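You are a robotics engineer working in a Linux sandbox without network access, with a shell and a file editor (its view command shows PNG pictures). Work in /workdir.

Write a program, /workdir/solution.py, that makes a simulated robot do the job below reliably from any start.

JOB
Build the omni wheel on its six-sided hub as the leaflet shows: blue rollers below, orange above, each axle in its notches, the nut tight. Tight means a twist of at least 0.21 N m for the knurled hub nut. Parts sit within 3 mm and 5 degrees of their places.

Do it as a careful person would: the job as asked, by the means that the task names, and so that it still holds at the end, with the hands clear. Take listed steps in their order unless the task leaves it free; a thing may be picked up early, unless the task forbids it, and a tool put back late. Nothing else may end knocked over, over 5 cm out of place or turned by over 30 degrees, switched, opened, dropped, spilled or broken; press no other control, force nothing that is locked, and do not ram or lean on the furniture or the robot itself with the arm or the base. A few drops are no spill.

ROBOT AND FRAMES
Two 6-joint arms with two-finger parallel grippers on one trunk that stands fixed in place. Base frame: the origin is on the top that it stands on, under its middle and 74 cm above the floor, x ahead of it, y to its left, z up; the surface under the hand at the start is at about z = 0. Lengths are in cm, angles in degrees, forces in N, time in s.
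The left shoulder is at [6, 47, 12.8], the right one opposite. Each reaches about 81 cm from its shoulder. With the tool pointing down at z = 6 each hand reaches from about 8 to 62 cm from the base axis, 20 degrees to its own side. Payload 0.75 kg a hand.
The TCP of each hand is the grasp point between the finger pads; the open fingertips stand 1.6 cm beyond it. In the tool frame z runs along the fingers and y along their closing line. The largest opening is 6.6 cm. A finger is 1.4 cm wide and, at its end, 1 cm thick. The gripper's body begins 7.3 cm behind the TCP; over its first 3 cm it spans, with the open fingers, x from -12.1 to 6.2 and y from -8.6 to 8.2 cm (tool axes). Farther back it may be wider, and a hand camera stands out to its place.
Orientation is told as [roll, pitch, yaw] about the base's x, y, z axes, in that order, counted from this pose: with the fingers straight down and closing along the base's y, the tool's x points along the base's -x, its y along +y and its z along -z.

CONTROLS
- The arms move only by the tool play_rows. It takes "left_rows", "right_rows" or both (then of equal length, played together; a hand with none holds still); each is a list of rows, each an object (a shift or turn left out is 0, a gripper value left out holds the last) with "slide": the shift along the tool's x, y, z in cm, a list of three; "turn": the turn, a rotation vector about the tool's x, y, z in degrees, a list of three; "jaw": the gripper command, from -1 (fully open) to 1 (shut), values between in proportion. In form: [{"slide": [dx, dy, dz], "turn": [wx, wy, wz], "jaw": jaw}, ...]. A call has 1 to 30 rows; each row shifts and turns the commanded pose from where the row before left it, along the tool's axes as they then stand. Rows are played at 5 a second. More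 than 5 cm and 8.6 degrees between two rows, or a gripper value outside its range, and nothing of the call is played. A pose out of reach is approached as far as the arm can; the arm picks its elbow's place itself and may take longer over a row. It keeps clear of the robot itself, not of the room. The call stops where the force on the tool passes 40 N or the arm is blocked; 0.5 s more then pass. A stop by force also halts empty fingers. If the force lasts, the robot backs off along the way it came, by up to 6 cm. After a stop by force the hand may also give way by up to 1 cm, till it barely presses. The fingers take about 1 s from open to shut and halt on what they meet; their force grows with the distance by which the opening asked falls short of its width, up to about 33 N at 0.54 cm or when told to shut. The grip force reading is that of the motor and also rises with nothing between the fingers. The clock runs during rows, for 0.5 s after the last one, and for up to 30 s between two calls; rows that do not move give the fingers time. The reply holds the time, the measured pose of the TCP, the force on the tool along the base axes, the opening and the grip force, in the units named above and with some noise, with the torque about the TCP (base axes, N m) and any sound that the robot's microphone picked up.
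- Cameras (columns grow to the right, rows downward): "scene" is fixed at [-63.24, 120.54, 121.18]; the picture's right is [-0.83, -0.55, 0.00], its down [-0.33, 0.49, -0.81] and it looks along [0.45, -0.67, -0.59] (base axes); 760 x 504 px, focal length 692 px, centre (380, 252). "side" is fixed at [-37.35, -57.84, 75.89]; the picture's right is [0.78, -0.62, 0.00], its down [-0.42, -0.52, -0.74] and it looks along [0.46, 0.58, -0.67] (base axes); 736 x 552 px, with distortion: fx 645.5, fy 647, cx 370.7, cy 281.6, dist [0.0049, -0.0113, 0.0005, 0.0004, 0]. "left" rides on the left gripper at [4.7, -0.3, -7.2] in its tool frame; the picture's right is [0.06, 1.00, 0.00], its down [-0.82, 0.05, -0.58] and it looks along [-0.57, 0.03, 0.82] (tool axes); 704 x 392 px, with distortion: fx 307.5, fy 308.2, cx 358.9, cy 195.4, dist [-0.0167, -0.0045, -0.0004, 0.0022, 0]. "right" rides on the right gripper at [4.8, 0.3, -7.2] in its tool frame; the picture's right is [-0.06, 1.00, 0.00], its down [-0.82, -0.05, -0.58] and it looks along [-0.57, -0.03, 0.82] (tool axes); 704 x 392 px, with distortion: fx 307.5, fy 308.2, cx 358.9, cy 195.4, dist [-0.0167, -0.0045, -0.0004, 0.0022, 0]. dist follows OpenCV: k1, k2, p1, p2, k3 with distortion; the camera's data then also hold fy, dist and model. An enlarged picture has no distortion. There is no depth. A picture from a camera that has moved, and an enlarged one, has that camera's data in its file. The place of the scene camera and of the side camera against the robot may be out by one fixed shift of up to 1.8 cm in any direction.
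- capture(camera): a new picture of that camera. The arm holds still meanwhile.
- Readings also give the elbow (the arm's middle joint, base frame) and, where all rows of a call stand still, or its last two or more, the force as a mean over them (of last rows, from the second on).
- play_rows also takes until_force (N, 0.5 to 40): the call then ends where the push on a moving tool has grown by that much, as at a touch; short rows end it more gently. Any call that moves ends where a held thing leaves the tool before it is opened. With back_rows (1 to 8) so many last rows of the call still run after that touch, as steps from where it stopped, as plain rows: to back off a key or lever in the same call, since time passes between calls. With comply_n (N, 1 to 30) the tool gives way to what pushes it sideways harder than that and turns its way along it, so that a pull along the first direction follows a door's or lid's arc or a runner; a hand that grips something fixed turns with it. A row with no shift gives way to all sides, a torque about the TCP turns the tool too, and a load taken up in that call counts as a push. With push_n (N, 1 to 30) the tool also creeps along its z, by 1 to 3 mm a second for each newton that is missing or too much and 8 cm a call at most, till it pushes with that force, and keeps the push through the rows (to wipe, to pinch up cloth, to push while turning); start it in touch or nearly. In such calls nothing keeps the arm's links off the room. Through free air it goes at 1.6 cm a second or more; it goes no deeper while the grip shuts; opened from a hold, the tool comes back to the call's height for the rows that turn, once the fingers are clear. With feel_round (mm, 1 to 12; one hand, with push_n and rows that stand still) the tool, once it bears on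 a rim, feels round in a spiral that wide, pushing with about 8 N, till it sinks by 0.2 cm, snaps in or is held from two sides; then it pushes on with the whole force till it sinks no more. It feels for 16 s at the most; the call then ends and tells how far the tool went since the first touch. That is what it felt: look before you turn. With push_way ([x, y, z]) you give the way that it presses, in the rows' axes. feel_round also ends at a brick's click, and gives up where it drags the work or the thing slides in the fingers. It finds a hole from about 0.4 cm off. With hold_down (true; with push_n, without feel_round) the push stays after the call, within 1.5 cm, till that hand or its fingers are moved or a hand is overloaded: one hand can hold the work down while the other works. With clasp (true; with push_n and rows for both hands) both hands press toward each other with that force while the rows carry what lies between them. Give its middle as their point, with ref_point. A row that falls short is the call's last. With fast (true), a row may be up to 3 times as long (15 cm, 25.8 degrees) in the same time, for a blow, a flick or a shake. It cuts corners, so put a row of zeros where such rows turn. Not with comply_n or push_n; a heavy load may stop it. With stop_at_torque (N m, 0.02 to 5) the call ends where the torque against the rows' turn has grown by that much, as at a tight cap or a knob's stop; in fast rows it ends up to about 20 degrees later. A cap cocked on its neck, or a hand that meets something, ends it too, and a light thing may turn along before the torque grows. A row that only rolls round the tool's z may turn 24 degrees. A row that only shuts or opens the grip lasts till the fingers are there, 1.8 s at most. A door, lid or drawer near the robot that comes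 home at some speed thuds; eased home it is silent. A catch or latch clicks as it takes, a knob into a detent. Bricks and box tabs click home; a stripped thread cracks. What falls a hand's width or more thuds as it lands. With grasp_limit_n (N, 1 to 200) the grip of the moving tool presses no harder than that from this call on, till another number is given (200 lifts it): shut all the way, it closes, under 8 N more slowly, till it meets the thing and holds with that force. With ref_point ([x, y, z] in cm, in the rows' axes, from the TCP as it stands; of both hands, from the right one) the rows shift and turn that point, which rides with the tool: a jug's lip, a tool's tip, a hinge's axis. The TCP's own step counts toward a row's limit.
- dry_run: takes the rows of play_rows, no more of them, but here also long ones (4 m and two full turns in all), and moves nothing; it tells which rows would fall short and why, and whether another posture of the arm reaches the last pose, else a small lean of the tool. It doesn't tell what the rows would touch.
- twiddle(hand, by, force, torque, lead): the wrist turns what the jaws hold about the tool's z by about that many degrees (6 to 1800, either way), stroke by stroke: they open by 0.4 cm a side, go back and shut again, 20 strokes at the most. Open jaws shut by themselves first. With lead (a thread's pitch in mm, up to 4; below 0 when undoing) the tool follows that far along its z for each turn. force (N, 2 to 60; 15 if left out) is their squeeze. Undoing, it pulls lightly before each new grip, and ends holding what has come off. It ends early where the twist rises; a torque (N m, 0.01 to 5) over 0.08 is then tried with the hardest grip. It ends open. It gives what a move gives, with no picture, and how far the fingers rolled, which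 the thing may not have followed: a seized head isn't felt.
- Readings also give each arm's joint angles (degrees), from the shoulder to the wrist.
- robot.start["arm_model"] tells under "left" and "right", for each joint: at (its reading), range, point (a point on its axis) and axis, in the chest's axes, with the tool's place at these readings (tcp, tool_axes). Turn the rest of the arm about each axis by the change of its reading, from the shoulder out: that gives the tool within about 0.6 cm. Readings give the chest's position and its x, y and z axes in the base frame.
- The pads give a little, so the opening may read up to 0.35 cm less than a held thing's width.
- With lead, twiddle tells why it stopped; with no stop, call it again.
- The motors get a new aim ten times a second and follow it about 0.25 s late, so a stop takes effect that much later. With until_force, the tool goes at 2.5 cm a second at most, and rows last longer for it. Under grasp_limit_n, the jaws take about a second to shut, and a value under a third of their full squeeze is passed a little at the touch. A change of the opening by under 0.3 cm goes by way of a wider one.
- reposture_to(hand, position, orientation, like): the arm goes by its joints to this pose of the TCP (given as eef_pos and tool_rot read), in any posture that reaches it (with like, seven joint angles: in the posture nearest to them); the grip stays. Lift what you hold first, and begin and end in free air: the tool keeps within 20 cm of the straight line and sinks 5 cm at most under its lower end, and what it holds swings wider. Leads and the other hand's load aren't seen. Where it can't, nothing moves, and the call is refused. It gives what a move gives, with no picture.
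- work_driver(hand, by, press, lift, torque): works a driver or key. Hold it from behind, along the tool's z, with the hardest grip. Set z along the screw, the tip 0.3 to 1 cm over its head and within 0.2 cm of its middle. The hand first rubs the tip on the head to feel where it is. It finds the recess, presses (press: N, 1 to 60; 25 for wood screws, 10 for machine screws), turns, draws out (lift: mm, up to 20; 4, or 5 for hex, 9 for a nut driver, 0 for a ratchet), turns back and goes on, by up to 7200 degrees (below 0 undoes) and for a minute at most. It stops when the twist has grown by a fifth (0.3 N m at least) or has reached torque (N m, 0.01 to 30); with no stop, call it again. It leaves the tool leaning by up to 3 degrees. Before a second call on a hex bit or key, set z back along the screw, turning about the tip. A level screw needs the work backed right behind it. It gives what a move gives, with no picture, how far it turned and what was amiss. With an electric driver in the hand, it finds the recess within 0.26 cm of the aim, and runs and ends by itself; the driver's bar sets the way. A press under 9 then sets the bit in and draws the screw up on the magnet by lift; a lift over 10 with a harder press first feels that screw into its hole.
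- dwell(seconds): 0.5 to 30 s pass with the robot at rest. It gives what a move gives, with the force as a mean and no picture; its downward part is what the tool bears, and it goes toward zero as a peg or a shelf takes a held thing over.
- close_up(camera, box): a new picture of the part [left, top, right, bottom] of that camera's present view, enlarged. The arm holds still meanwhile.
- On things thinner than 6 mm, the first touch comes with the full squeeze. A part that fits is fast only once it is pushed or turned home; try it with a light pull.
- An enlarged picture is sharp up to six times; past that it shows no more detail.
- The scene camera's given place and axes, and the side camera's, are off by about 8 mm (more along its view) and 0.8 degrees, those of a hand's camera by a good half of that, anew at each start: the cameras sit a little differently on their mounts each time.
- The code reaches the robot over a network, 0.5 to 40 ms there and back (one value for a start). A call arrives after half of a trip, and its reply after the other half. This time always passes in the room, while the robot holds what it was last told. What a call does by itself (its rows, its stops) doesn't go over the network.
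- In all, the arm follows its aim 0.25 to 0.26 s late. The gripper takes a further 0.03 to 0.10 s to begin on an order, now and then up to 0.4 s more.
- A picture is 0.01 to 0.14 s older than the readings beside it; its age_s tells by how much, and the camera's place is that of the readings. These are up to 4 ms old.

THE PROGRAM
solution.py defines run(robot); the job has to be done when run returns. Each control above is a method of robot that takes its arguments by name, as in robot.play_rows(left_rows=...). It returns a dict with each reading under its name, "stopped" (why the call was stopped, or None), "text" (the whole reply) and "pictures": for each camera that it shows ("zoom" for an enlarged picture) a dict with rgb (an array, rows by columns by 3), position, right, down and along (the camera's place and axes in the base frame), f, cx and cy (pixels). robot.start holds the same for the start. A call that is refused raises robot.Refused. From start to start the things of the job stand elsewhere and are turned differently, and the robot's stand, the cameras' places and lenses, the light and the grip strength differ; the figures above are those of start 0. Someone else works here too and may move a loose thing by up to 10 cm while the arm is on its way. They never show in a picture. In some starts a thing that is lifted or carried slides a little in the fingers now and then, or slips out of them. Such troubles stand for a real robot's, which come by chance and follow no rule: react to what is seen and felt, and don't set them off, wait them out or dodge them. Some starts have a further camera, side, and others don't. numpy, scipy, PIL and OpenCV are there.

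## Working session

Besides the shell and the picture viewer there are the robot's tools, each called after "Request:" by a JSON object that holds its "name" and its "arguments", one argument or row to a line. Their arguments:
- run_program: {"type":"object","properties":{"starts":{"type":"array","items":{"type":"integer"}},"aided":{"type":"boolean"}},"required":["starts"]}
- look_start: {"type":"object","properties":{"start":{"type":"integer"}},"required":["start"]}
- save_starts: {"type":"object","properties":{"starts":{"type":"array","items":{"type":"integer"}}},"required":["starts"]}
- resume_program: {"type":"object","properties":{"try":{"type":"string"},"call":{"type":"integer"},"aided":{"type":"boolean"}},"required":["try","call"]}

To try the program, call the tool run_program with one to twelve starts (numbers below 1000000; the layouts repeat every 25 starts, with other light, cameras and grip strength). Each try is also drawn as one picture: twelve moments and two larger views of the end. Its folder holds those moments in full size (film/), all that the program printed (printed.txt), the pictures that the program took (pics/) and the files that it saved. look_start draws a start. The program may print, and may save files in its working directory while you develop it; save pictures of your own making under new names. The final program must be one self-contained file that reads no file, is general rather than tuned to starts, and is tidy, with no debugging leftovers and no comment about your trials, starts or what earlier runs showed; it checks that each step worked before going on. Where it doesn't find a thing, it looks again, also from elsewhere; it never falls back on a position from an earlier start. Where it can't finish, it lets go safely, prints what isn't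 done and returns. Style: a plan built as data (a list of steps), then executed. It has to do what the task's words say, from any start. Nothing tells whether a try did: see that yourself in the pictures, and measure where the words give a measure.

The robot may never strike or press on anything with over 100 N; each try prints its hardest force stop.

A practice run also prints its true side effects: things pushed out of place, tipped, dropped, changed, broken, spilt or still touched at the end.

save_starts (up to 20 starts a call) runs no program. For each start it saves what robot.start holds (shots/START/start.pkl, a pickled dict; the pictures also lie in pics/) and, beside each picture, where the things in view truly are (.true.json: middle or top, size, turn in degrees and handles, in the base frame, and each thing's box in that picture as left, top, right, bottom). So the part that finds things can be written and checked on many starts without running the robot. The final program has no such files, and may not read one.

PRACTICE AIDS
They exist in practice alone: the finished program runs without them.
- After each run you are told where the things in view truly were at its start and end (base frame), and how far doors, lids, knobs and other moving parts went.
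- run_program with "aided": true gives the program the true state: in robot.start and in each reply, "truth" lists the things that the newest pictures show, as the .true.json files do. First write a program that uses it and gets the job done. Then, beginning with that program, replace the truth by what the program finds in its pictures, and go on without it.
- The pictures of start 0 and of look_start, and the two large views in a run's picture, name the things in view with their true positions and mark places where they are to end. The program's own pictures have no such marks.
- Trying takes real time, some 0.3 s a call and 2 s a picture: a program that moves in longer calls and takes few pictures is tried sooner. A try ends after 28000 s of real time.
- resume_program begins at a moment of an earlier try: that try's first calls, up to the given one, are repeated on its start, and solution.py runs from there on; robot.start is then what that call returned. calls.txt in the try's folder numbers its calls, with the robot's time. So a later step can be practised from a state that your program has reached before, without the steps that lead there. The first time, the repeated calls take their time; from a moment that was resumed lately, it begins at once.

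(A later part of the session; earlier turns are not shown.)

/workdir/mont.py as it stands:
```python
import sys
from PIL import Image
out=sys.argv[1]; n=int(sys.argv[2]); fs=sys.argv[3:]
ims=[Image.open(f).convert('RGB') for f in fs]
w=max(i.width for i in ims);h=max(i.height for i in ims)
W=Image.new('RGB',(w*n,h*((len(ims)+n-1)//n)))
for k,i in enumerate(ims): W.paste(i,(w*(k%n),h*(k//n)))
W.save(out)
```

Request:
{"name": "run_program", "arguments": {
  "starts": [67,69,70,72,73]
}}

```text
start 67: the program ran to its end; ended at 875 s after 786 calls; force stops 0; side effects: none; picture: runs/045_start67/film.png
truly, at the start (base frame, cm): six-sided hub middle [14.5, -2.6, 3.5], turned -68.0 degrees; lower carrier middle [15.3, 16.5, 1.2], turned -97.0 degrees; middle carrier middle [17.9, -16.9, 1.6], turned -89.0 degrees; star cover middle [18.2, -29.5, 0.8], turned -89.0 degrees; blue roller middle [3.4, 30.9, 1.5], turned -97.0 degrees; blue roller middle [2.5, 24.0, 1.5], turned -97.0 degrees; blue roller middle [1.7, 17.0, 1.5], turned -97.0 degrees; blue roller middle [8.2, 30.3, 1.5], turned -97.0 degrees; blue roller middle [7.3, 23.4, 1.5], turned -97.0 degrees; blue roller middle [6.4, 16.4, 1.5], turned -97.0 degrees; orange roller middle [4.3, -16.5, 1.5], turned -89.0 degrees; orange roller middle [4.5, -23.5, 1.5], turned -89.0 degrees; orange roller middle [4.6, -30.5, 1.5], turned -89.0 degrees; orange roller middle [9.1, -16.4, 1.5], turned -89.0 degrees; orange roller middle [9.3, -23.4, 1.5], turned -89.0 degrees; orange roller middle [9.4, -30.4, 1.5], turned -89.0 degrees
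truly, at the end (base frame, cm): six-sided hub middle [17.6, -1.3, 3.5], turned 35.0 degrees; lower carrier middle [17.6, -1.3, 1.6], turned -25.0 degrees; middle carrier middle [17.6, -1.3, 3.6], turned -144.0 degrees; star cover middle [17.6, -1.4, 5.3], turned -145.0 degrees; blue roller middle [21.2, -3.0, 2.0], turned 65.0 degrees; blue roller middle [20.8, 1.0, 2.0], turned -55.0 degrees; blue roller middle [14.3, -3.7, 2.0], turned -54.0 degrees; blue roller middle [13.9, 0.3, 2.0], turned 66.0 degrees; blue roller middle [18.0, -5.3, 2.0], turned 4.0 degrees; blue roller middle [17.2, 2.7, 2.0], turned 5.0 degrees; orange roller middle [19.9, -4.6, 4.4], turned -144.0 degrees; orange roller middle [19.2, 2.3, 4.4], turned 156.0 degrees; orange roller middle [16.0, -5.0, 4.4], turned 156.0 degrees; orange roller middle [15.2, 1.9, 4.4], turned -144.0 degrees; orange roller middle [13.6, -1.7, 4.4], turned -84.0 degrees; orange roller middle [21.6, -1.0, 4.4], turned -85.0 degrees
The wheel is built and its nut is tight.

start 69: the program ran to its end; ended at 940 s after 893 calls; force stops 0; side effects: none; picture: runs/045_start69/film.png
truly, at the start (base frame, cm): six-sided hub middle [15.2, -1.6, 3.5], turned -66.0 degrees; lower carrier middle [19.1, 17.1, 1.2], turned -88.0 degrees; middle carrier middle [19.0, -17.9, 1.6], turned -87.0 degrees; star cover middle [19.6, -30.4, 0.8], turned -87.0 degrees; blue roller middle [4.9, 29.3, 1.5], turned -88.0 degrees; blue roller middle [5.2, 22.3, 1.5], turned -88.0 degrees; blue roller middle [5.5, 15.3, 1.5], turned -88.0 degrees; blue roller middle [9.7, 29.5, 1.5], turned -88.0 degrees; blue roller middle [10.0, 22.5, 1.5], turned -88.0 degrees; blue roller middle [10.3, 15.5,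 1.5], turned -88.0 degrees; orange roller middle [5.4, -17.8, 1.5], turned -87.0 degrees; orange roller middle [5.7, -24.8, 1.5], turned -87.0 degrees; orange roller middle [6.1, -31.8, 1.5], turned -87.0 degrees; orange roller middle [10.2, -17.6, 1.5], turned -87.0 degrees; orange roller middle [10.5, -24.6, 1.5], turned -87.0 degrees; orange roller middle [10.9, -31.6, 1.5], turned -87.0 degrees
truly, at the end (base frame, cm): six-sided hub middle [15.7, -1.8, 3.5], turned 90.0 degrees; lower carrier middle [15.7, -1.8, 1.6], turned 92.0 degrees; middle carrier middle [15.7, -1.8, 3.6], turned -88.0 degrees; star cover middle [15.7, -1.8, 5.3], turned -88.0 degrees; blue roller middle [19.3, -3.6, 2.0], turned -118.0 degrees; blue roller middle [15.6, 2.2, 2.0], turned -178.0 degrees; blue roller middle [12.3, 0.2, 2.0], turned 62.0 degrees; blue roller middle [12.3, -3.8, 2.0], turned 122.0 degrees; blue roller middle [15.9, -5.8, 2.0], turned 2.0 degrees; blue roller middle [19.1, 0.3, 2.0], turned 122.0 degrees; orange roller middle [13.9, -5.3, 4.4], turned -28.0 degrees; orange roller middle [17.7, 1.8, 4.4], turned -28.0 degrees; orange roller middle [11.7, -1.8, 4.4], turned -88.0 degrees; orange roller middle [19.7, -1.7, 4.4], turned -89.0 degrees; orange roller middle [17.8, -5.1, 4.4], turned -148.0 degrees; orange roller middle [13.7, 1.6, 4.4], turned -148.0 degrees
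lay in blue roller 6: the blue roller is no longer where it was
The wheel is built and its nut is tight.

start 70: the program ran to its end; ended at 915 s after 814 calls; force stops 0; side effects: none; picture: runs/045_start70/film.png
truly, at the start (base frame, cm): six-sided hub middle [17.9, -3.1, 3.5], turned -87.0 degrees; lower carrier middle [19.4, 14.6, 1.2], turned -91.0 degrees; middle carrier middle [20.5, -20.3, 1.6], turned -100.0 degrees; star cover middle [18.4, -32.8, 0.8], turned -100.0 degrees; blue roller middle [6.1, 27.6, 1.5], turned -91.0 degrees; blue roller middle [5.9, 20.6, 1.5], turned -91.0 degrees; blue roller middle [5.8, 13.6, 1.5], turned -91.0 degrees; blue roller middle [10.9, 27.5, 1.5], turned -91.0 degrees; blue roller middle [10.7, 20.5, 1.5], turned -91.0 degrees; blue roller middle [10.6, 13.5, 1.5], turned -91.0 degrees; orange roller middle [7.2, -17.4, 1.5], turned -100.0 degrees; orange roller middle [6.0, -24.3, 1.5], turned -100.0 degrees; orange roller middle [4.9, -31.2, 1.5], turned -100.0 degrees; orange roller middle [12.0, -18.2, 1.5], turned -100.0 degrees; orange roller middle [10.8, -25.1, 1.5], turned -100.0 degrees; orange roller middle [9.6, -32.0, 1.5], turned -100.0 degrees
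truly, at the end (base frame, cm): six-sided hub middle [17.8, -0.9, 3.5], turned 59.0 degrees; lower carrier middle [17.8, -0.9, 1.6], turned 59.0 degrees; middle carrier middle [17.8, -0.8, 3.6], turned -180.0 degrees; star cover middle [17.8, -0.8, 5.3], turned -180.0 degrees; blue roller middle [19.8, 2.6, 2.0], turned 149.0 degrees; blue roller middle [21.7, -0.9, 2.0], turned 89.0 degrees; blue roller middle [19.7, -4.3, 2.0], turned 29.0 degrees; blue roller middle [15.7, -4.3, 2.0], turned -31.0 degrees; blue roller middle [13.8, -0.9, 2.0], turned 89.0 degrees; blue roller middle [15.8, 2.6, 2.0], turned 29.0 degrees; orange roller middle [17.8, -4.8, 4.4], turned 179.0 degrees; orange roller middle [14.3, -2.8, 4.4], turned 120.0 degrees; orange roller middle [21.2, 1.2, 4.4], turned 120.0 degrees; orange roller middle [17.7, 3.1, 4.4], turned -180.0 degrees; orange roller middle [14.3, 1.1, 4.4], turned -120.0 degrees; orange roller middle [21.2, -2.8, 4.4], turned -120.0 degrees
The wheel is built and its nut is tight.

start 72: the program ran to its end; ended at 873 s after 781 calls; force stops 0; side effects: none; picture: runs/045_start72/film.png
truly, at the start (base frame, cm): six-sided hub middle [19.6, -0.3, 3.5], turned -74.0 degrees; lower carrier middle [20.4, 17.6, 1.2], turned -86.0 degrees; middle carrier middle [14.4, -18.6, 1.6], turned -90.0 degrees; star cover middle [14.4, -31.2, 0.8], turned -90.0 degrees; blue roller middle [5.9, 29.5, 1.5], turned -86.0 degrees; blue roller middle [6.4, 22.5, 1.5], turned -86.0 degrees; blue roller middle [6.9, 15.5, 1.5], turned -86.0 degrees; blue roller middle [10.7, 29.8, 1.5], turned -86.0 degrees; blue roller middle [11.2, 22.8, 1.5], turned -86.0 degrees; blue roller middle [11.7, 15.8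, 1.5], turned -86.0 degrees; orange roller middle [0.8, -17.9, 1.5], turned -90.0 degrees; orange roller middle [0.8, -24.9, 1.5], turned -90.0 degrees; orange roller middle [0.8, -31.9, 1.5], turned -90.0 degrees; orange roller middle [5.6, -17.9, 1.5], turned -90.0 degrees; orange roller middle [5.6, -24.9, 1.5], turned -90.0 degrees; orange roller middle [5.6, -31.9, 1.5], turned -90.0 degrees
truly, at the end (base frame, cm): six-sided hub middle [19.4, -0.4, 3.5], turned 52.0 degrees; lower carrier middle [19.3, -0.4, 1.6], turned 52.0 degrees; middle carrier middle [19.3, -0.4, 3.6], turned 172.0 degrees; star cover middle [19.3, -0.4, 5.3], turned 172.0 degrees; blue roller middle [23.3, -0.9, 2.0], turned 82.0 degrees; blue roller middle [21.8, 2.8, 2.0], turned 141.0 degrees; blue roller middle [20.7, -4.1, 2.0], turned 22.0 degrees; blue roller middle [16.8, -3.5, 2.0], turned -38.0 degrees; blue roller middle [15.3, 0.2, 2.0], turned 81.0 degrees; blue roller middle [17.9, 3.3, 2.0], turned 22.0 degrees; orange roller middle [15.6, -1.9, 4.4], turned 112.0 degrees; orange roller middle [22.4, -2.8, 4.4], turned -128.0 degrees; orange roller middle [23.0, 1.1, 4.4], turned 112.0 degrees; orange roller middle [18.7, -4.3, 4.4], turned 171.0 degrees; orange roller middle [16.3, 2.2, 4.4], turned -129.0 degrees; orange roller middle [19.9, 3.6, 4.4], turned 172.0 degrees
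lay in blue roller 4: the blue roller is no longer where it was
The wheel is built and its nut is tight.

start 73: the program ran to its end; ended at 633 s after 685 calls; force stops 4, the hardest at 62 N; side effects: none; picture: runs/045_start73/film.png
truly, at the start (base frame, cm): six-sided hub middle [18.0, 0.0, 3.5], turned -64.0 degrees; lower carrier middle [19.5, 16.2, 1.2], turned -90.0 degrees; middle carrier middle [14.9, -17.3, 1.6], turned -86.0 degrees; star cover middle [15.7, -29.9, 0.8], turned -86.0 degrees; blue roller middle [6.0, 29.0, 1.5], turned -90.0 degrees; blue roller middle [5.9, 22.0, 1.5], turned -90.0 degrees; blue roller middle [5.9, 15.0, 1.5], turned -90.0 degrees; blue roller middle [10.8, 29.0, 1.5], turned -90.0 degrees; blue roller middle [10.7, 22.0, 1.5], turned -90.0 degrees; blue roller middle [10.7, 15.0, 1.5], turned -90.0 degrees; orange roller middle [1.3, -17.5, 1.5], turned -86.0 degrees; orange roller middle [1.7, -24.5, 1.5], turned -86.0 degrees; orange roller middle [2.1, -31.5, 1.5], turned -86.0 degrees; orange roller middle [6.0, -17.2, 1.5], turned -86.0 degrees; orange roller middle [6.5, -24.2, 1.5], turned -86.0 degrees; orange roller middle [6.9, -31.1, 1.5], turned -86.0 degrees
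truly, at the end (base frame, cm): six-sided hub middle [18.0, 0.0, 3.5], turned -66.0 degrees; lower carrier middle [18.0, 0.0, 1.6], turned -127.0 degrees; middle carrier middle [18.0, 0.0, 3.6], turned -67.0 degrees; star cover middle [15.6, -29.8, 0.8], turned -87.0 degrees; blue roller middle [19.6, -3.6, 2.0], turned -157.0 degrees; blue roller middle [20.3, 3.2, 2.0], turned 143.0 degrees; blue roller middle [15.6, -3.1, 2.0], turned -37.0 degrees; blue roller middle [22.0, -0.5, 2.0], turned -95.0 degrees; blue roller middle [16.4, 3.7, 2.0], turned -157.0 degrees; blue roller middle [14.0, 0.4, 2.0], turned -97.0 degrees; orange roller middle [14.8, 2.4, 4.4], turned -126.0 degrees; orange roller middle [1.6, -24.4, 1.5], turned -94.0 degrees; orange roller middle [21.2, -2.4, 4.4], turned -126.0 degrees; orange roller middle [21.7, 1.5, 4.4], turned -67.0 degrees; orange roller middle [3.9, -24.3, 1.5], turned -85.0 degrees; orange roller middle [14.4, -1.6, 4.4], turned -67.0 degrees
lay in orange roller 5: stopped in row 9 (right hand): the held thing left the tool; the commanded pose is now the measured one
lay in orange roller 5: stopped in row 4 (right hand): the force on the tool passed its limit at 62 N (the readings are from after the stop); the commanded pose is now the measured one
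lay in orange roller 5: stopped in row 3 (right hand): the force on the tool passed its limit at 47 N (the readings are from after the stop); the commanded pose is now the measured one
lay in orange roller 5: the orange roller is nowhere to be seen
lay in orange roller 5: the fingers do not get round the orange roller
lay in orange roller 5: stopped in row 4 (right hand): the force on the tool passed its limit at 55 N (the readings are from after the stop); the commanded pose is now the measured one
lay in orange roller 5: stopped in row 4 (right hand): the force on the tool passed its limit at 44 N (the readings are from after the stop); the commanded pose is now the measured one
lay in orange roller 5: the orange roller is nowhere to be seen
Not done: lay in orange roller 5; lay in orange roller 6; check the orange rollers; put on the star cover; settle the star cover; start the nut; run the nut down; tighten the nut.
```

View /workdir/runs/045_start73/film.png

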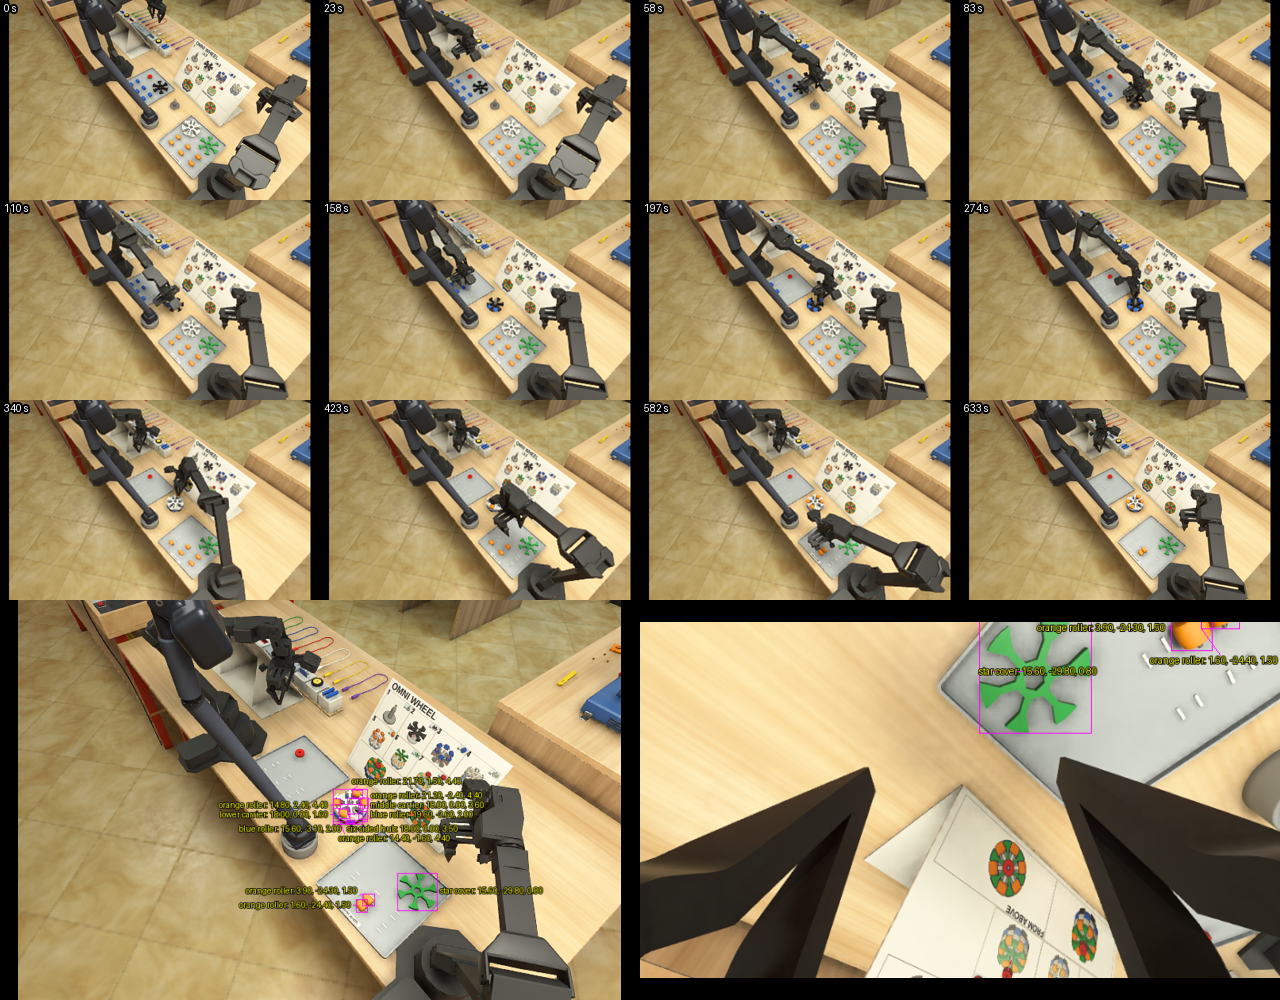

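```bash
cd /workdir && ls runs/045_start73 runs/045_start73/film; ls runs/045_start73/pics | grep zoom.png | sort -n | tail -42 | tr '\n' ' '; grep -n -i -E "stop|left the" runs/045_start73/calls.txt | cut -c1-200; sed -n 1,3p runs/045_start73/calls.txt | cut -c1-200
```

```text
runs/045_start73:
calls.txt
film
film.png
pics
printed.txt
solution.py

runs/045_start73/film:
00_0s.png
01_23s.png
02_58s.png
03_83s.png
04_110s.png
05_158s.png
06_197s.png
07_274s.png
08_340s.png
09_423s.png
10_582s.png
11_633s.png
488_zoom.png 493_zoom.png 497_zoom.png 501_zoom.png 508_zoom.png 516_zoom.png 519_zoom.png 523_zoom.png 529_zoom.png 533_zoom.png 547_zoom.png 551_zoom.png 562_zoom.png 566_zoom.png 570_zoom.png 575_zoom.png 589_zoom.png 593_zoom.png 597_zoom.png 601_zoom.png 606_zoom.png 610_zoom.png 614_zoom.png 618_zoom.png 627_zoom.png 631_zoom.png 635_zoom.png 639_zoom.png 660_zoom.png 664_zoom.png 676_zoom.png 680_zoom.png 684_zoom.png 688_zoom.png 702_zoom.png 706_zoom.png 711_zoom.png 715_zoom.png 719_zoom.png 723_zoom.png 727_zoom.png 731_zoom.png 1 0.9 s reposture_to
2 1.6 s reposture_to
3 3.8 s play_rows
```

```bash
cd /workdir && P=runs/045_start73/pics; python mont.py v/m.png 3 $P/{529,533,547,551,562,566,570,575,589}_zoom.png; sed -n 488,560p runs/045_start73/calls.txt | cut -c1-60 | tr '\n' ';'
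```

```text
488 460.6 s dry_run;489 463.3 s play_rows;490 463.3 s close_up;491 464.9 s play_rows;492 466.0 s play_rows;493 467.4 s play_rows;494 467.8 s dry_run;495 467.9 s dry_run;496 470.1 s play_rows;497 470.9 s reposture_to;498 471.1 s dry_run;499 471.2 s dry_run;500 471.3 s dry_run;501 471.3 s dry_run;502 473.5 s play_rows;503 473.5 s close_up;504 476.1 s dry_run;505 476.2 s dry_run;506 479.0 s play_rows;507 479.0 s close_up;508 480.6 s play_rows;509 481.5 s play_rows;510 483.8 s play_rows;511 485.1 s play_rows;512 485.8 s reposture_to;513 486.1 s dry_run;514 486.2 s dry_run;515 486.2 s dry_run;516 486.2 s dry_run;517 488.4 s play_rows;518 488.4 s close_up;519 488.6 s dry_run;520 488.6 s dry_run;521 490.3 s play_rows;522 490.4 s close_up;523 490.6 s dry_run;524 490.6 s dry_run;525 492.7 s play_rows;526 492.7 s close_up;527 493.4 s dry_run;528 493.5 s dry_run;529 497.6 s play_rows;530 497.6 s close_up;531 499.3 s play_rows;532 500.5 s play_rows;533 502.6 s play_rows;534 503.9 s play_rows;535 504.7 s reposture_to;536 504.7 s dry_run;537 504.8 s dry_run;538 507.3 s play_rows;539 507.5 s dry_run;540 507.6 s dry_run;541 512.9 s dry_run;542 512.9 s dry_run;543 515.2 s play_rows;544 515.2 s close_up;545 515.4 s dry_run;546 515.5 s dry_run;547 517.2 s play_rows;548 517.2 s close_up;549 517.4 s dry_run;550 517.4 s dry_run;551 519.9 s play_rows;552 519.9 s close_up;553 520.4 s dry_run;554 520.4 s dry_run;555 522.1 s play_rows;556 522.1 s close_up;557 522.4 s dry_run;558 522.4 s dry_run;559 524.5 s play_rows;560 524.5 s close_up;
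```

View /workdir/v/m.png

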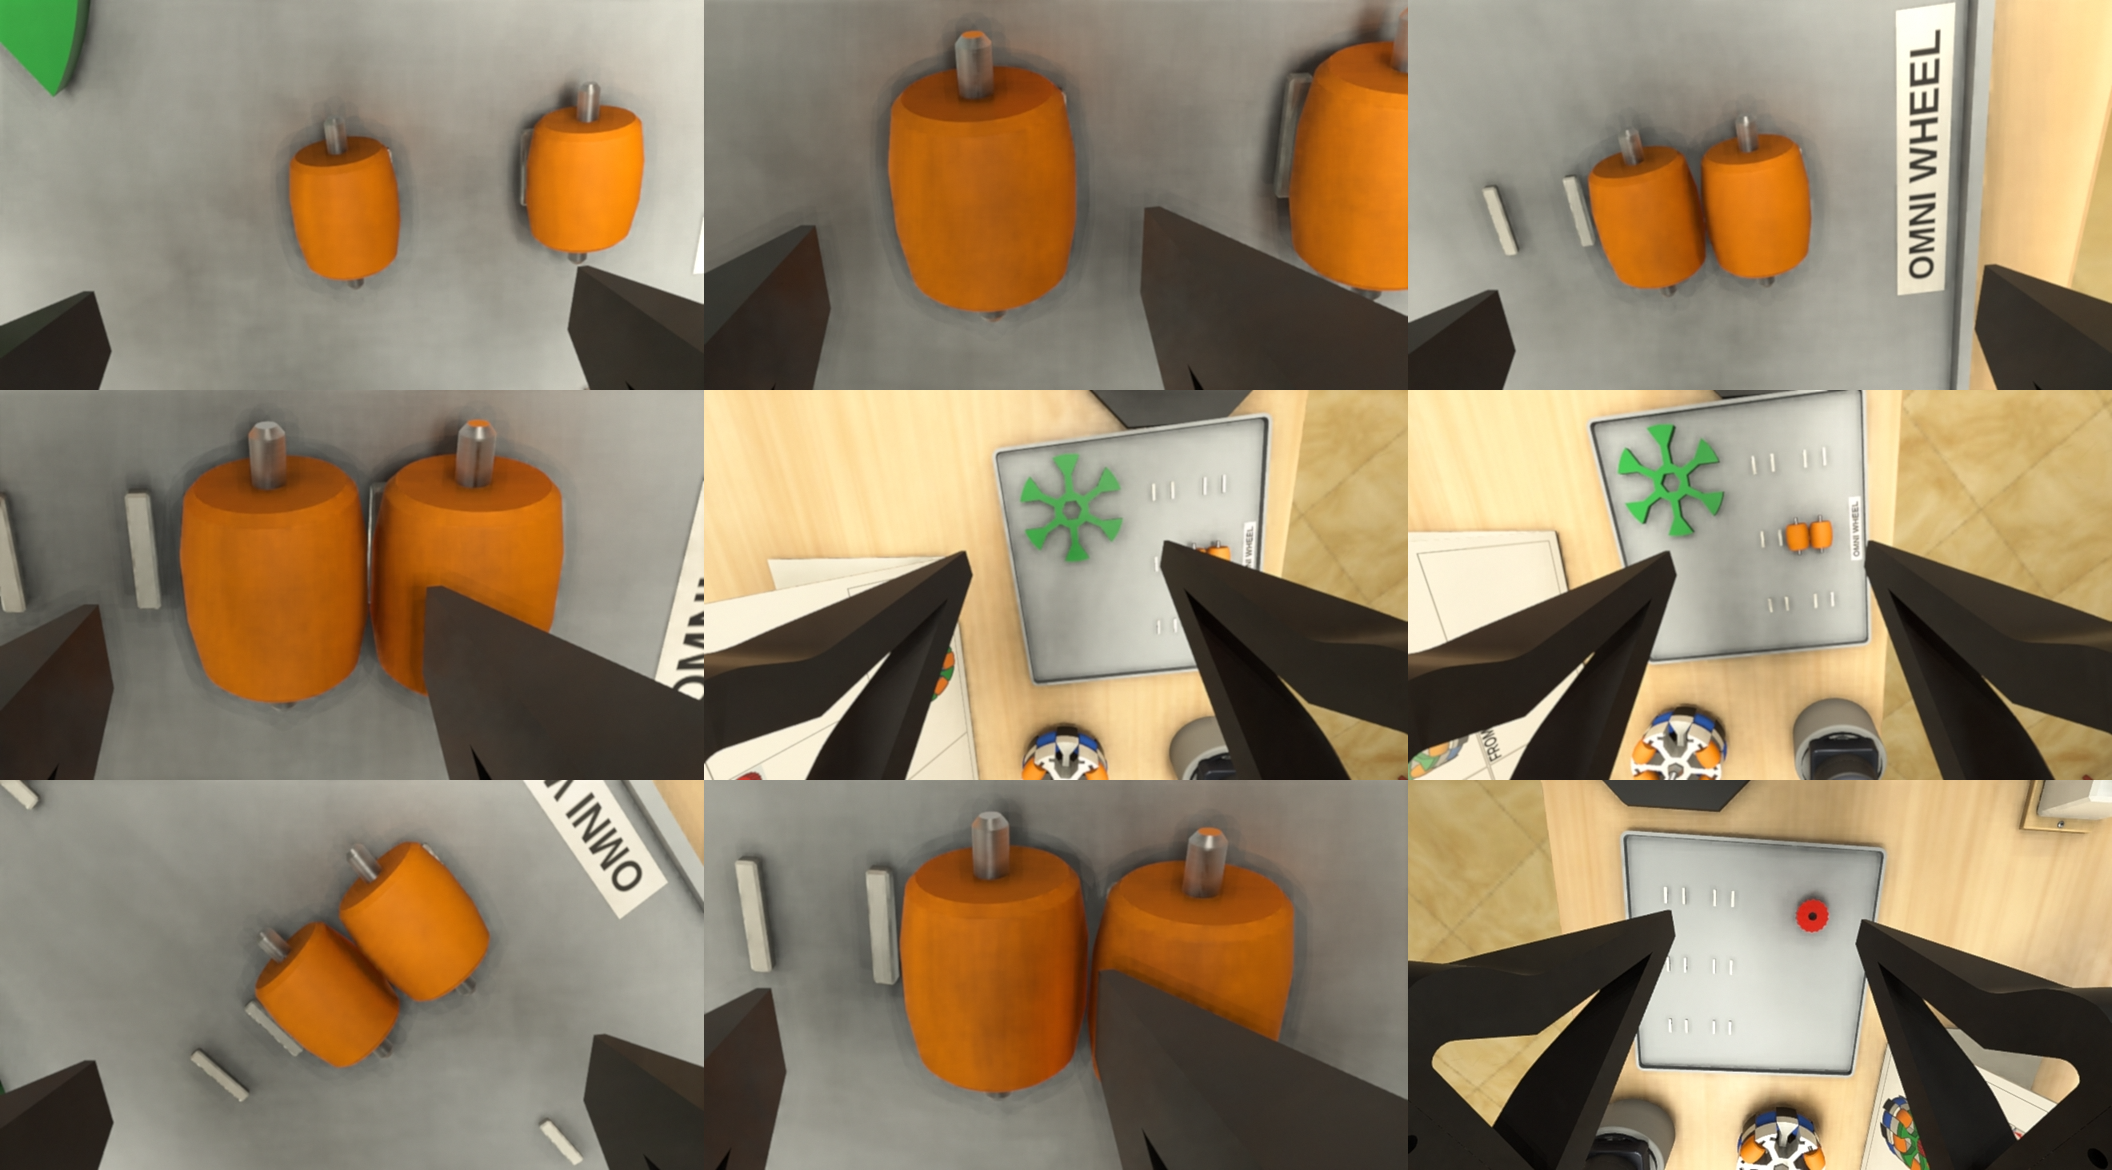

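```bash
cd /workdir && for s in 8 9 10 11 15 33; do echo == $s; grep -E "NOTE DROP|Trouble" runs/044_start$s/log.txt | cut -c1-150 | head -14; done; python mont.py v/m.png 3 runs/044_start9/film/11_*.png runs/044_start10/film/11_*.png runs/044_start11/film/11_*.png
```

```text
== 8
[27 c134 t106] NOTE DROP lower carrier at [17.6  17.04  0.79]
[27 c135 t112] Trouble put on the lower carrier Stopped('left the tool') | move:719 < pick:1374 < put_plate:1558
[63 c325 t300] NOTE DROP blue roller at [ 4.15 18.28  4.14]
[63 c326 t301] Trouble lay in blue roller 5 Stopped('left the tool') | move:719 < pick:1374 < put_roller:1652
[81 c425 t409] NOTE DROP middle carrier at [ 18.47 -13.97   2.89]
[81 c426 t411] Trouble put on the middle carrier Stopped('left the tool') | move:719 < pick:1374 < put_plate:1558
[110 c573 t565] NOTE DROP orange roller at [19.37 -2.76 11.04]
[110 c574 t566] Trouble lay in orange roller 4 Stopped('left the tool') | move:719 < carry_over:1434 < put_roller:1656
[141 c736 t750] NOTE DROP star cover at [ 19.29 -12.03  10.41]
[141 c737 t751] Trouble put on the star cover Stopped('left the tool') | move:719 < carry_over:1434 < put_plate:1560
[151 c799 t818] NOTE DROP hub nut at [18.32  1.21 10.09]
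[151 c800 t820] Trouble start the nut Stopped('left the tool') | move:719 < carry_over:1434 < start_nut:1710
== 9
[23 c118 t98] NOTE DROP lower carrier at [16.3  17.39  1.94]
[23 c119 t99] Trouble put on the lower carrier Stopped('left the tool') | move:719 < pick:1374 < put_plate:1558
[54 c279 t264] NOTE DROP blue roller at [14.07  1.84 10.97]
[54 c280 t266] Trouble lay in blue roller 4 Stopped('left the tool') | move:719 < carry_over:1434 < put_roller:1656
[83 c443 t430] NOTE DROP middle carrier at [18.35 -9.47  9.64]
[83 c444 t431] Trouble put on the middle carrier Stopped('left the tool') | move:719 < carry_over:1434 < put_plate:1560
[113 c618 t588] NOTE DROP orange roller at [13.25  0.5  10.83]
[113 c619 t590] Trouble lay in orange roller 4 Stopped('left the tool') | move:719 < carry_over:1434 < put_roller:1656
[128 c745 t736] Trouble lay in orange roller 4 OutOfReach('the orange roller does not go into its notches') | put_roller:1658
[144 c828 t826] NOTE DROP star cover at [20.01 -1.54 10.24]
[144 c829 t828] Trouble put on the star cover Stopped('left the tool') | move:719 < carry_over:1434 < put_plate:1560
[154 c870 t861] Trouble put on the star cover Trouble('the star cover is nowhere to be seen') | find:1261 < pick:1372 < put_plate:1558
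[164 c913 t897] Trouble put on the star cover Trouble('the star cover is nowhere to be seen') | find:1261 < pick:1372 < put_plate:1558
[173 c955 t933] Trouble put on the star cover Trouble('the star cover is nowhere to be seen') | find:1261 < pick:1372 < put_plate:1558
== 10
[21 c107 t82] NOTE DROP lower carrier at [17.98 -1.45  9.98]
[21 c108 t84] Trouble put on the lower carrier Stopped('left the tool') | move:719 < carry_over:1434 < put_plate:1560
[22 c113 t86] Trouble put on the lower carrier Trouble('the wheel is no longer where it was') | lose_wheel:1272 < visit_wheel:1278 < put_plate:1557
[31 c149 t112] Trouble stand the hub clear Trouble('the hub is nowhere to be seen') | find:1261 < stand_wheel:1511
[40 c188 t143] Trouble stand the hub clear Trouble('the hub is nowhere to be seen') | find:1261 < stand_wheel:1511
[49 c227 t173] Trouble stand the hub clear Trouble('the hub is nowhere to be seen') | find:1261 < stand_wheel:1511
[58 c266 t205] Trouble stand the hub clear Trouble('the hub is nowhere to be seen') | find:1261 < stand_wheel:1511
[67 c305 t236] Trouble stand the hub clear Trouble('the hub is nowhere to be seen') | find:1261 < stand_wheel:1511
[76 c344 t267] Trouble stand the hub clear Trouble('the hub is nowhere to be seen') | find:1261 < stand_wheel:1511
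[85 c383 t298] Trouble stand the hub clear Trouble('the hub is nowhere to be seen') | find:1261 < stand_wheel:1511
[94 c422 t329] Trouble stand the hub clear Trouble('the hub is nowhere to be seen') | find:1261 < stand_wheel:1511
== 11
[21 c106 t83] NOTE DROP lower carrier at [19.69 21.25  1.84]
[21 c107 t85] Trouble put on the lower carrier Stopped('left the tool') | move:719 < pick:1374 < put_plate:1558
[55 c311 t274] NOTE DROP blue roller at [ 8.19 15.91 10.63]
[55 c312 t275] Trouble lay in blue roller 5 Stopped('left the tool') | move:719 < carry_over:1434 < put_roller:1656
[79 c449 t404] NOTE DROP middle carrier at [16.59  3.09  8.7 ]
[79 c450 t406] Trouble put on the middle carrier Stopped('left the tool') | move:719 < carry_over:1434 < put_plate:1560
[88 c487 t433] Trouble put on the middle carrier Trouble('the middle carrier is nowhere to be seen') | find:1261 < pick:1372 < put_plate:1558
[98 c527 t468] Trouble put on the middle carrier Trouble('the middle carrier is nowhere to be seen') | find:1261 < pick:1372 < put_plate:1558
[153 c825 t761] NOTE DROP orange roller at [19.15 -0.26  9.94]
[153 c826 t762] Trouble lay in orange roller 6 Stopped('left the tool') | move:719 < carry_over:1434 < put_roller:1656
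[156 c841 t772] Trouble lay in orange roller 6 OutOfReach('the orange roller cannot be reached') | grasp:1350 < pick:1373 < put_roller:1652
[159 c855 t784] Trouble lay in orange roller 6 OutOfReach('the orange roller cannot be reached') | grasp:1350 < pick:1373 < put_roller:1652
[171 c919 t855] NOTE DROP star cover at [16.76  2.99  9.07]
[171 c920 t857] Trouble put on the star cover Stopped('left the tool') | move:719 < carry_over:1434 < put_plate:1560
== 15
[21 c107 t84] NOTE DROP lower carrier at [21.89  1.25  9.76]
[21 c108 t85] Trouble put on the lower carrier Stopped('left the tool') | move:719 < carry_over:1434 < put_plate:1560
[22 c113 t87] Trouble put on the lower carrier Trouble('the wheel is no longer where it was') | lose_wheel:1272 < visit_wheel:1278 < put_plate:1557
[31 c149 t113] Trouble stand the hub clear Trouble('the hub is nowhere to be seen') | find:1261 < stand_wheel:1511
[40 c188 t144] Trouble stand the hub clear Trouble('the hub is nowhere to be seen') | find:1261 < stand_wheel:1511
[49 c227 t175] Trouble stand the hub clear Trouble('the hub is nowhere to be seen') | find:1261 < stand_wheel:1511
[58 c266 t207] Trouble stand the hub clear Trouble('the hub is nowhere to be seen') | find:1261 < stand_wheel:1511
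[67 c305 t238] Trouble stand the hub clear Trouble('the hub is nowhere to be seen') | find:1261 < stand_wheel:1511
[76 c344 t269] Trouble stand the hub clear Trouble('the hub is nowhere to be seen') | find:1261 < stand_wheel:1511
[85 c383 t301] Trouble stand the hub clear Trouble('the hub is nowhere to be seen') | find:1261 < stand_wheel:1511
[94 c422 t332] Trouble stand the hub clear Trouble('the hub is nowhere to be seen') | find:1261 < stand_wheel:1511
== 33
[21 c107 t86] NOTE DROP lower carrier at [18.87 -0.84  7.84]
[21 c108 t88] Trouble put on the lower carrier Stopped('left the tool') | move:719 < carry_over:1434 < put_plate:1560
[22 c116 t95] Trouble put on the lower carrier Trouble('the wheel is no longer where it was') | lose_wheel:1272 < visit_wheel:1278 < put_plate:1557
[31 c152 t122] Trouble stand the hub clear Trouble('the hub is nowhere to be seen') | find:1261 < stand_wheel:1511
[40 c191 t154] Trouble stand the hub clear Trouble('the hub is nowhere to be seen') | find:1261 < stand_wheel:1511
[49 c230 t186] Trouble stand the hub clear Trouble('the hub is nowhere to be seen') | find:1261 < stand_wheel:1511
[58 c269 t218] Trouble stand the hub clear Trouble('the hub is nowhere to be seen') | find:1261 < stand_wheel:1511
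[67 c308 t250] Trouble stand the hub clear Trouble('the hub is nowhere to be seen') | find:1261 < stand_wheel:1511
[76 c347 t283] Trouble stand the hub clear Trouble('the hub is nowhere to be seen') | find:1261 < stand_wheel:1511
[85 c386 t315] Trouble stand the hub clear Trouble('the hub is nowhere to be seen') | find:1261 < stand_wheel:1511
[94 c425 t348] Trouble stand the hub clear Trouble('the hub is nowhere to be seen') | find:1261 < stand_wheel:1511
```

```bash
cd /workdir && python mont.py v/m.png 3 runs/044_start9/p147.jpg runs/044_start10/p022.jpg runs/044_start15/p022.jpg runs/044_start33/p022.jpg runs/044_start11/p082.jpg runs/044_start11/p154.jpg && python -c "
from PIL import Image
im=Image.open('v/m.png');im.resize((im.width*3//4,im.height*3//4)).save('v/m.png')"; cat dev/ld.py; cat dev/ed.py
```

```text
import sys,os,glob
sys.path.insert(0,'/workdir');os.chdir('/tmp')
from solution import *
import solution as S
def load(f):
    return UPK(open(glob.glob('/workdir/runs/'+f)[0],'rb')).load()
def sub(f,a,b,n=1):
    f='/workdir/'+f;s=open(f).read();assert a in s,(f,a);open(f,'w').write(s.replace(a,b) if n==0 else s.replace(a,b,n))
def between(f,a,b,new):
    f='/workdir/'+f;s=open(f).read();i=s.index(a);j=s.index(b,i) if b else len(s);open(f,'w').write(s[:i]+new+s[j:])
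```

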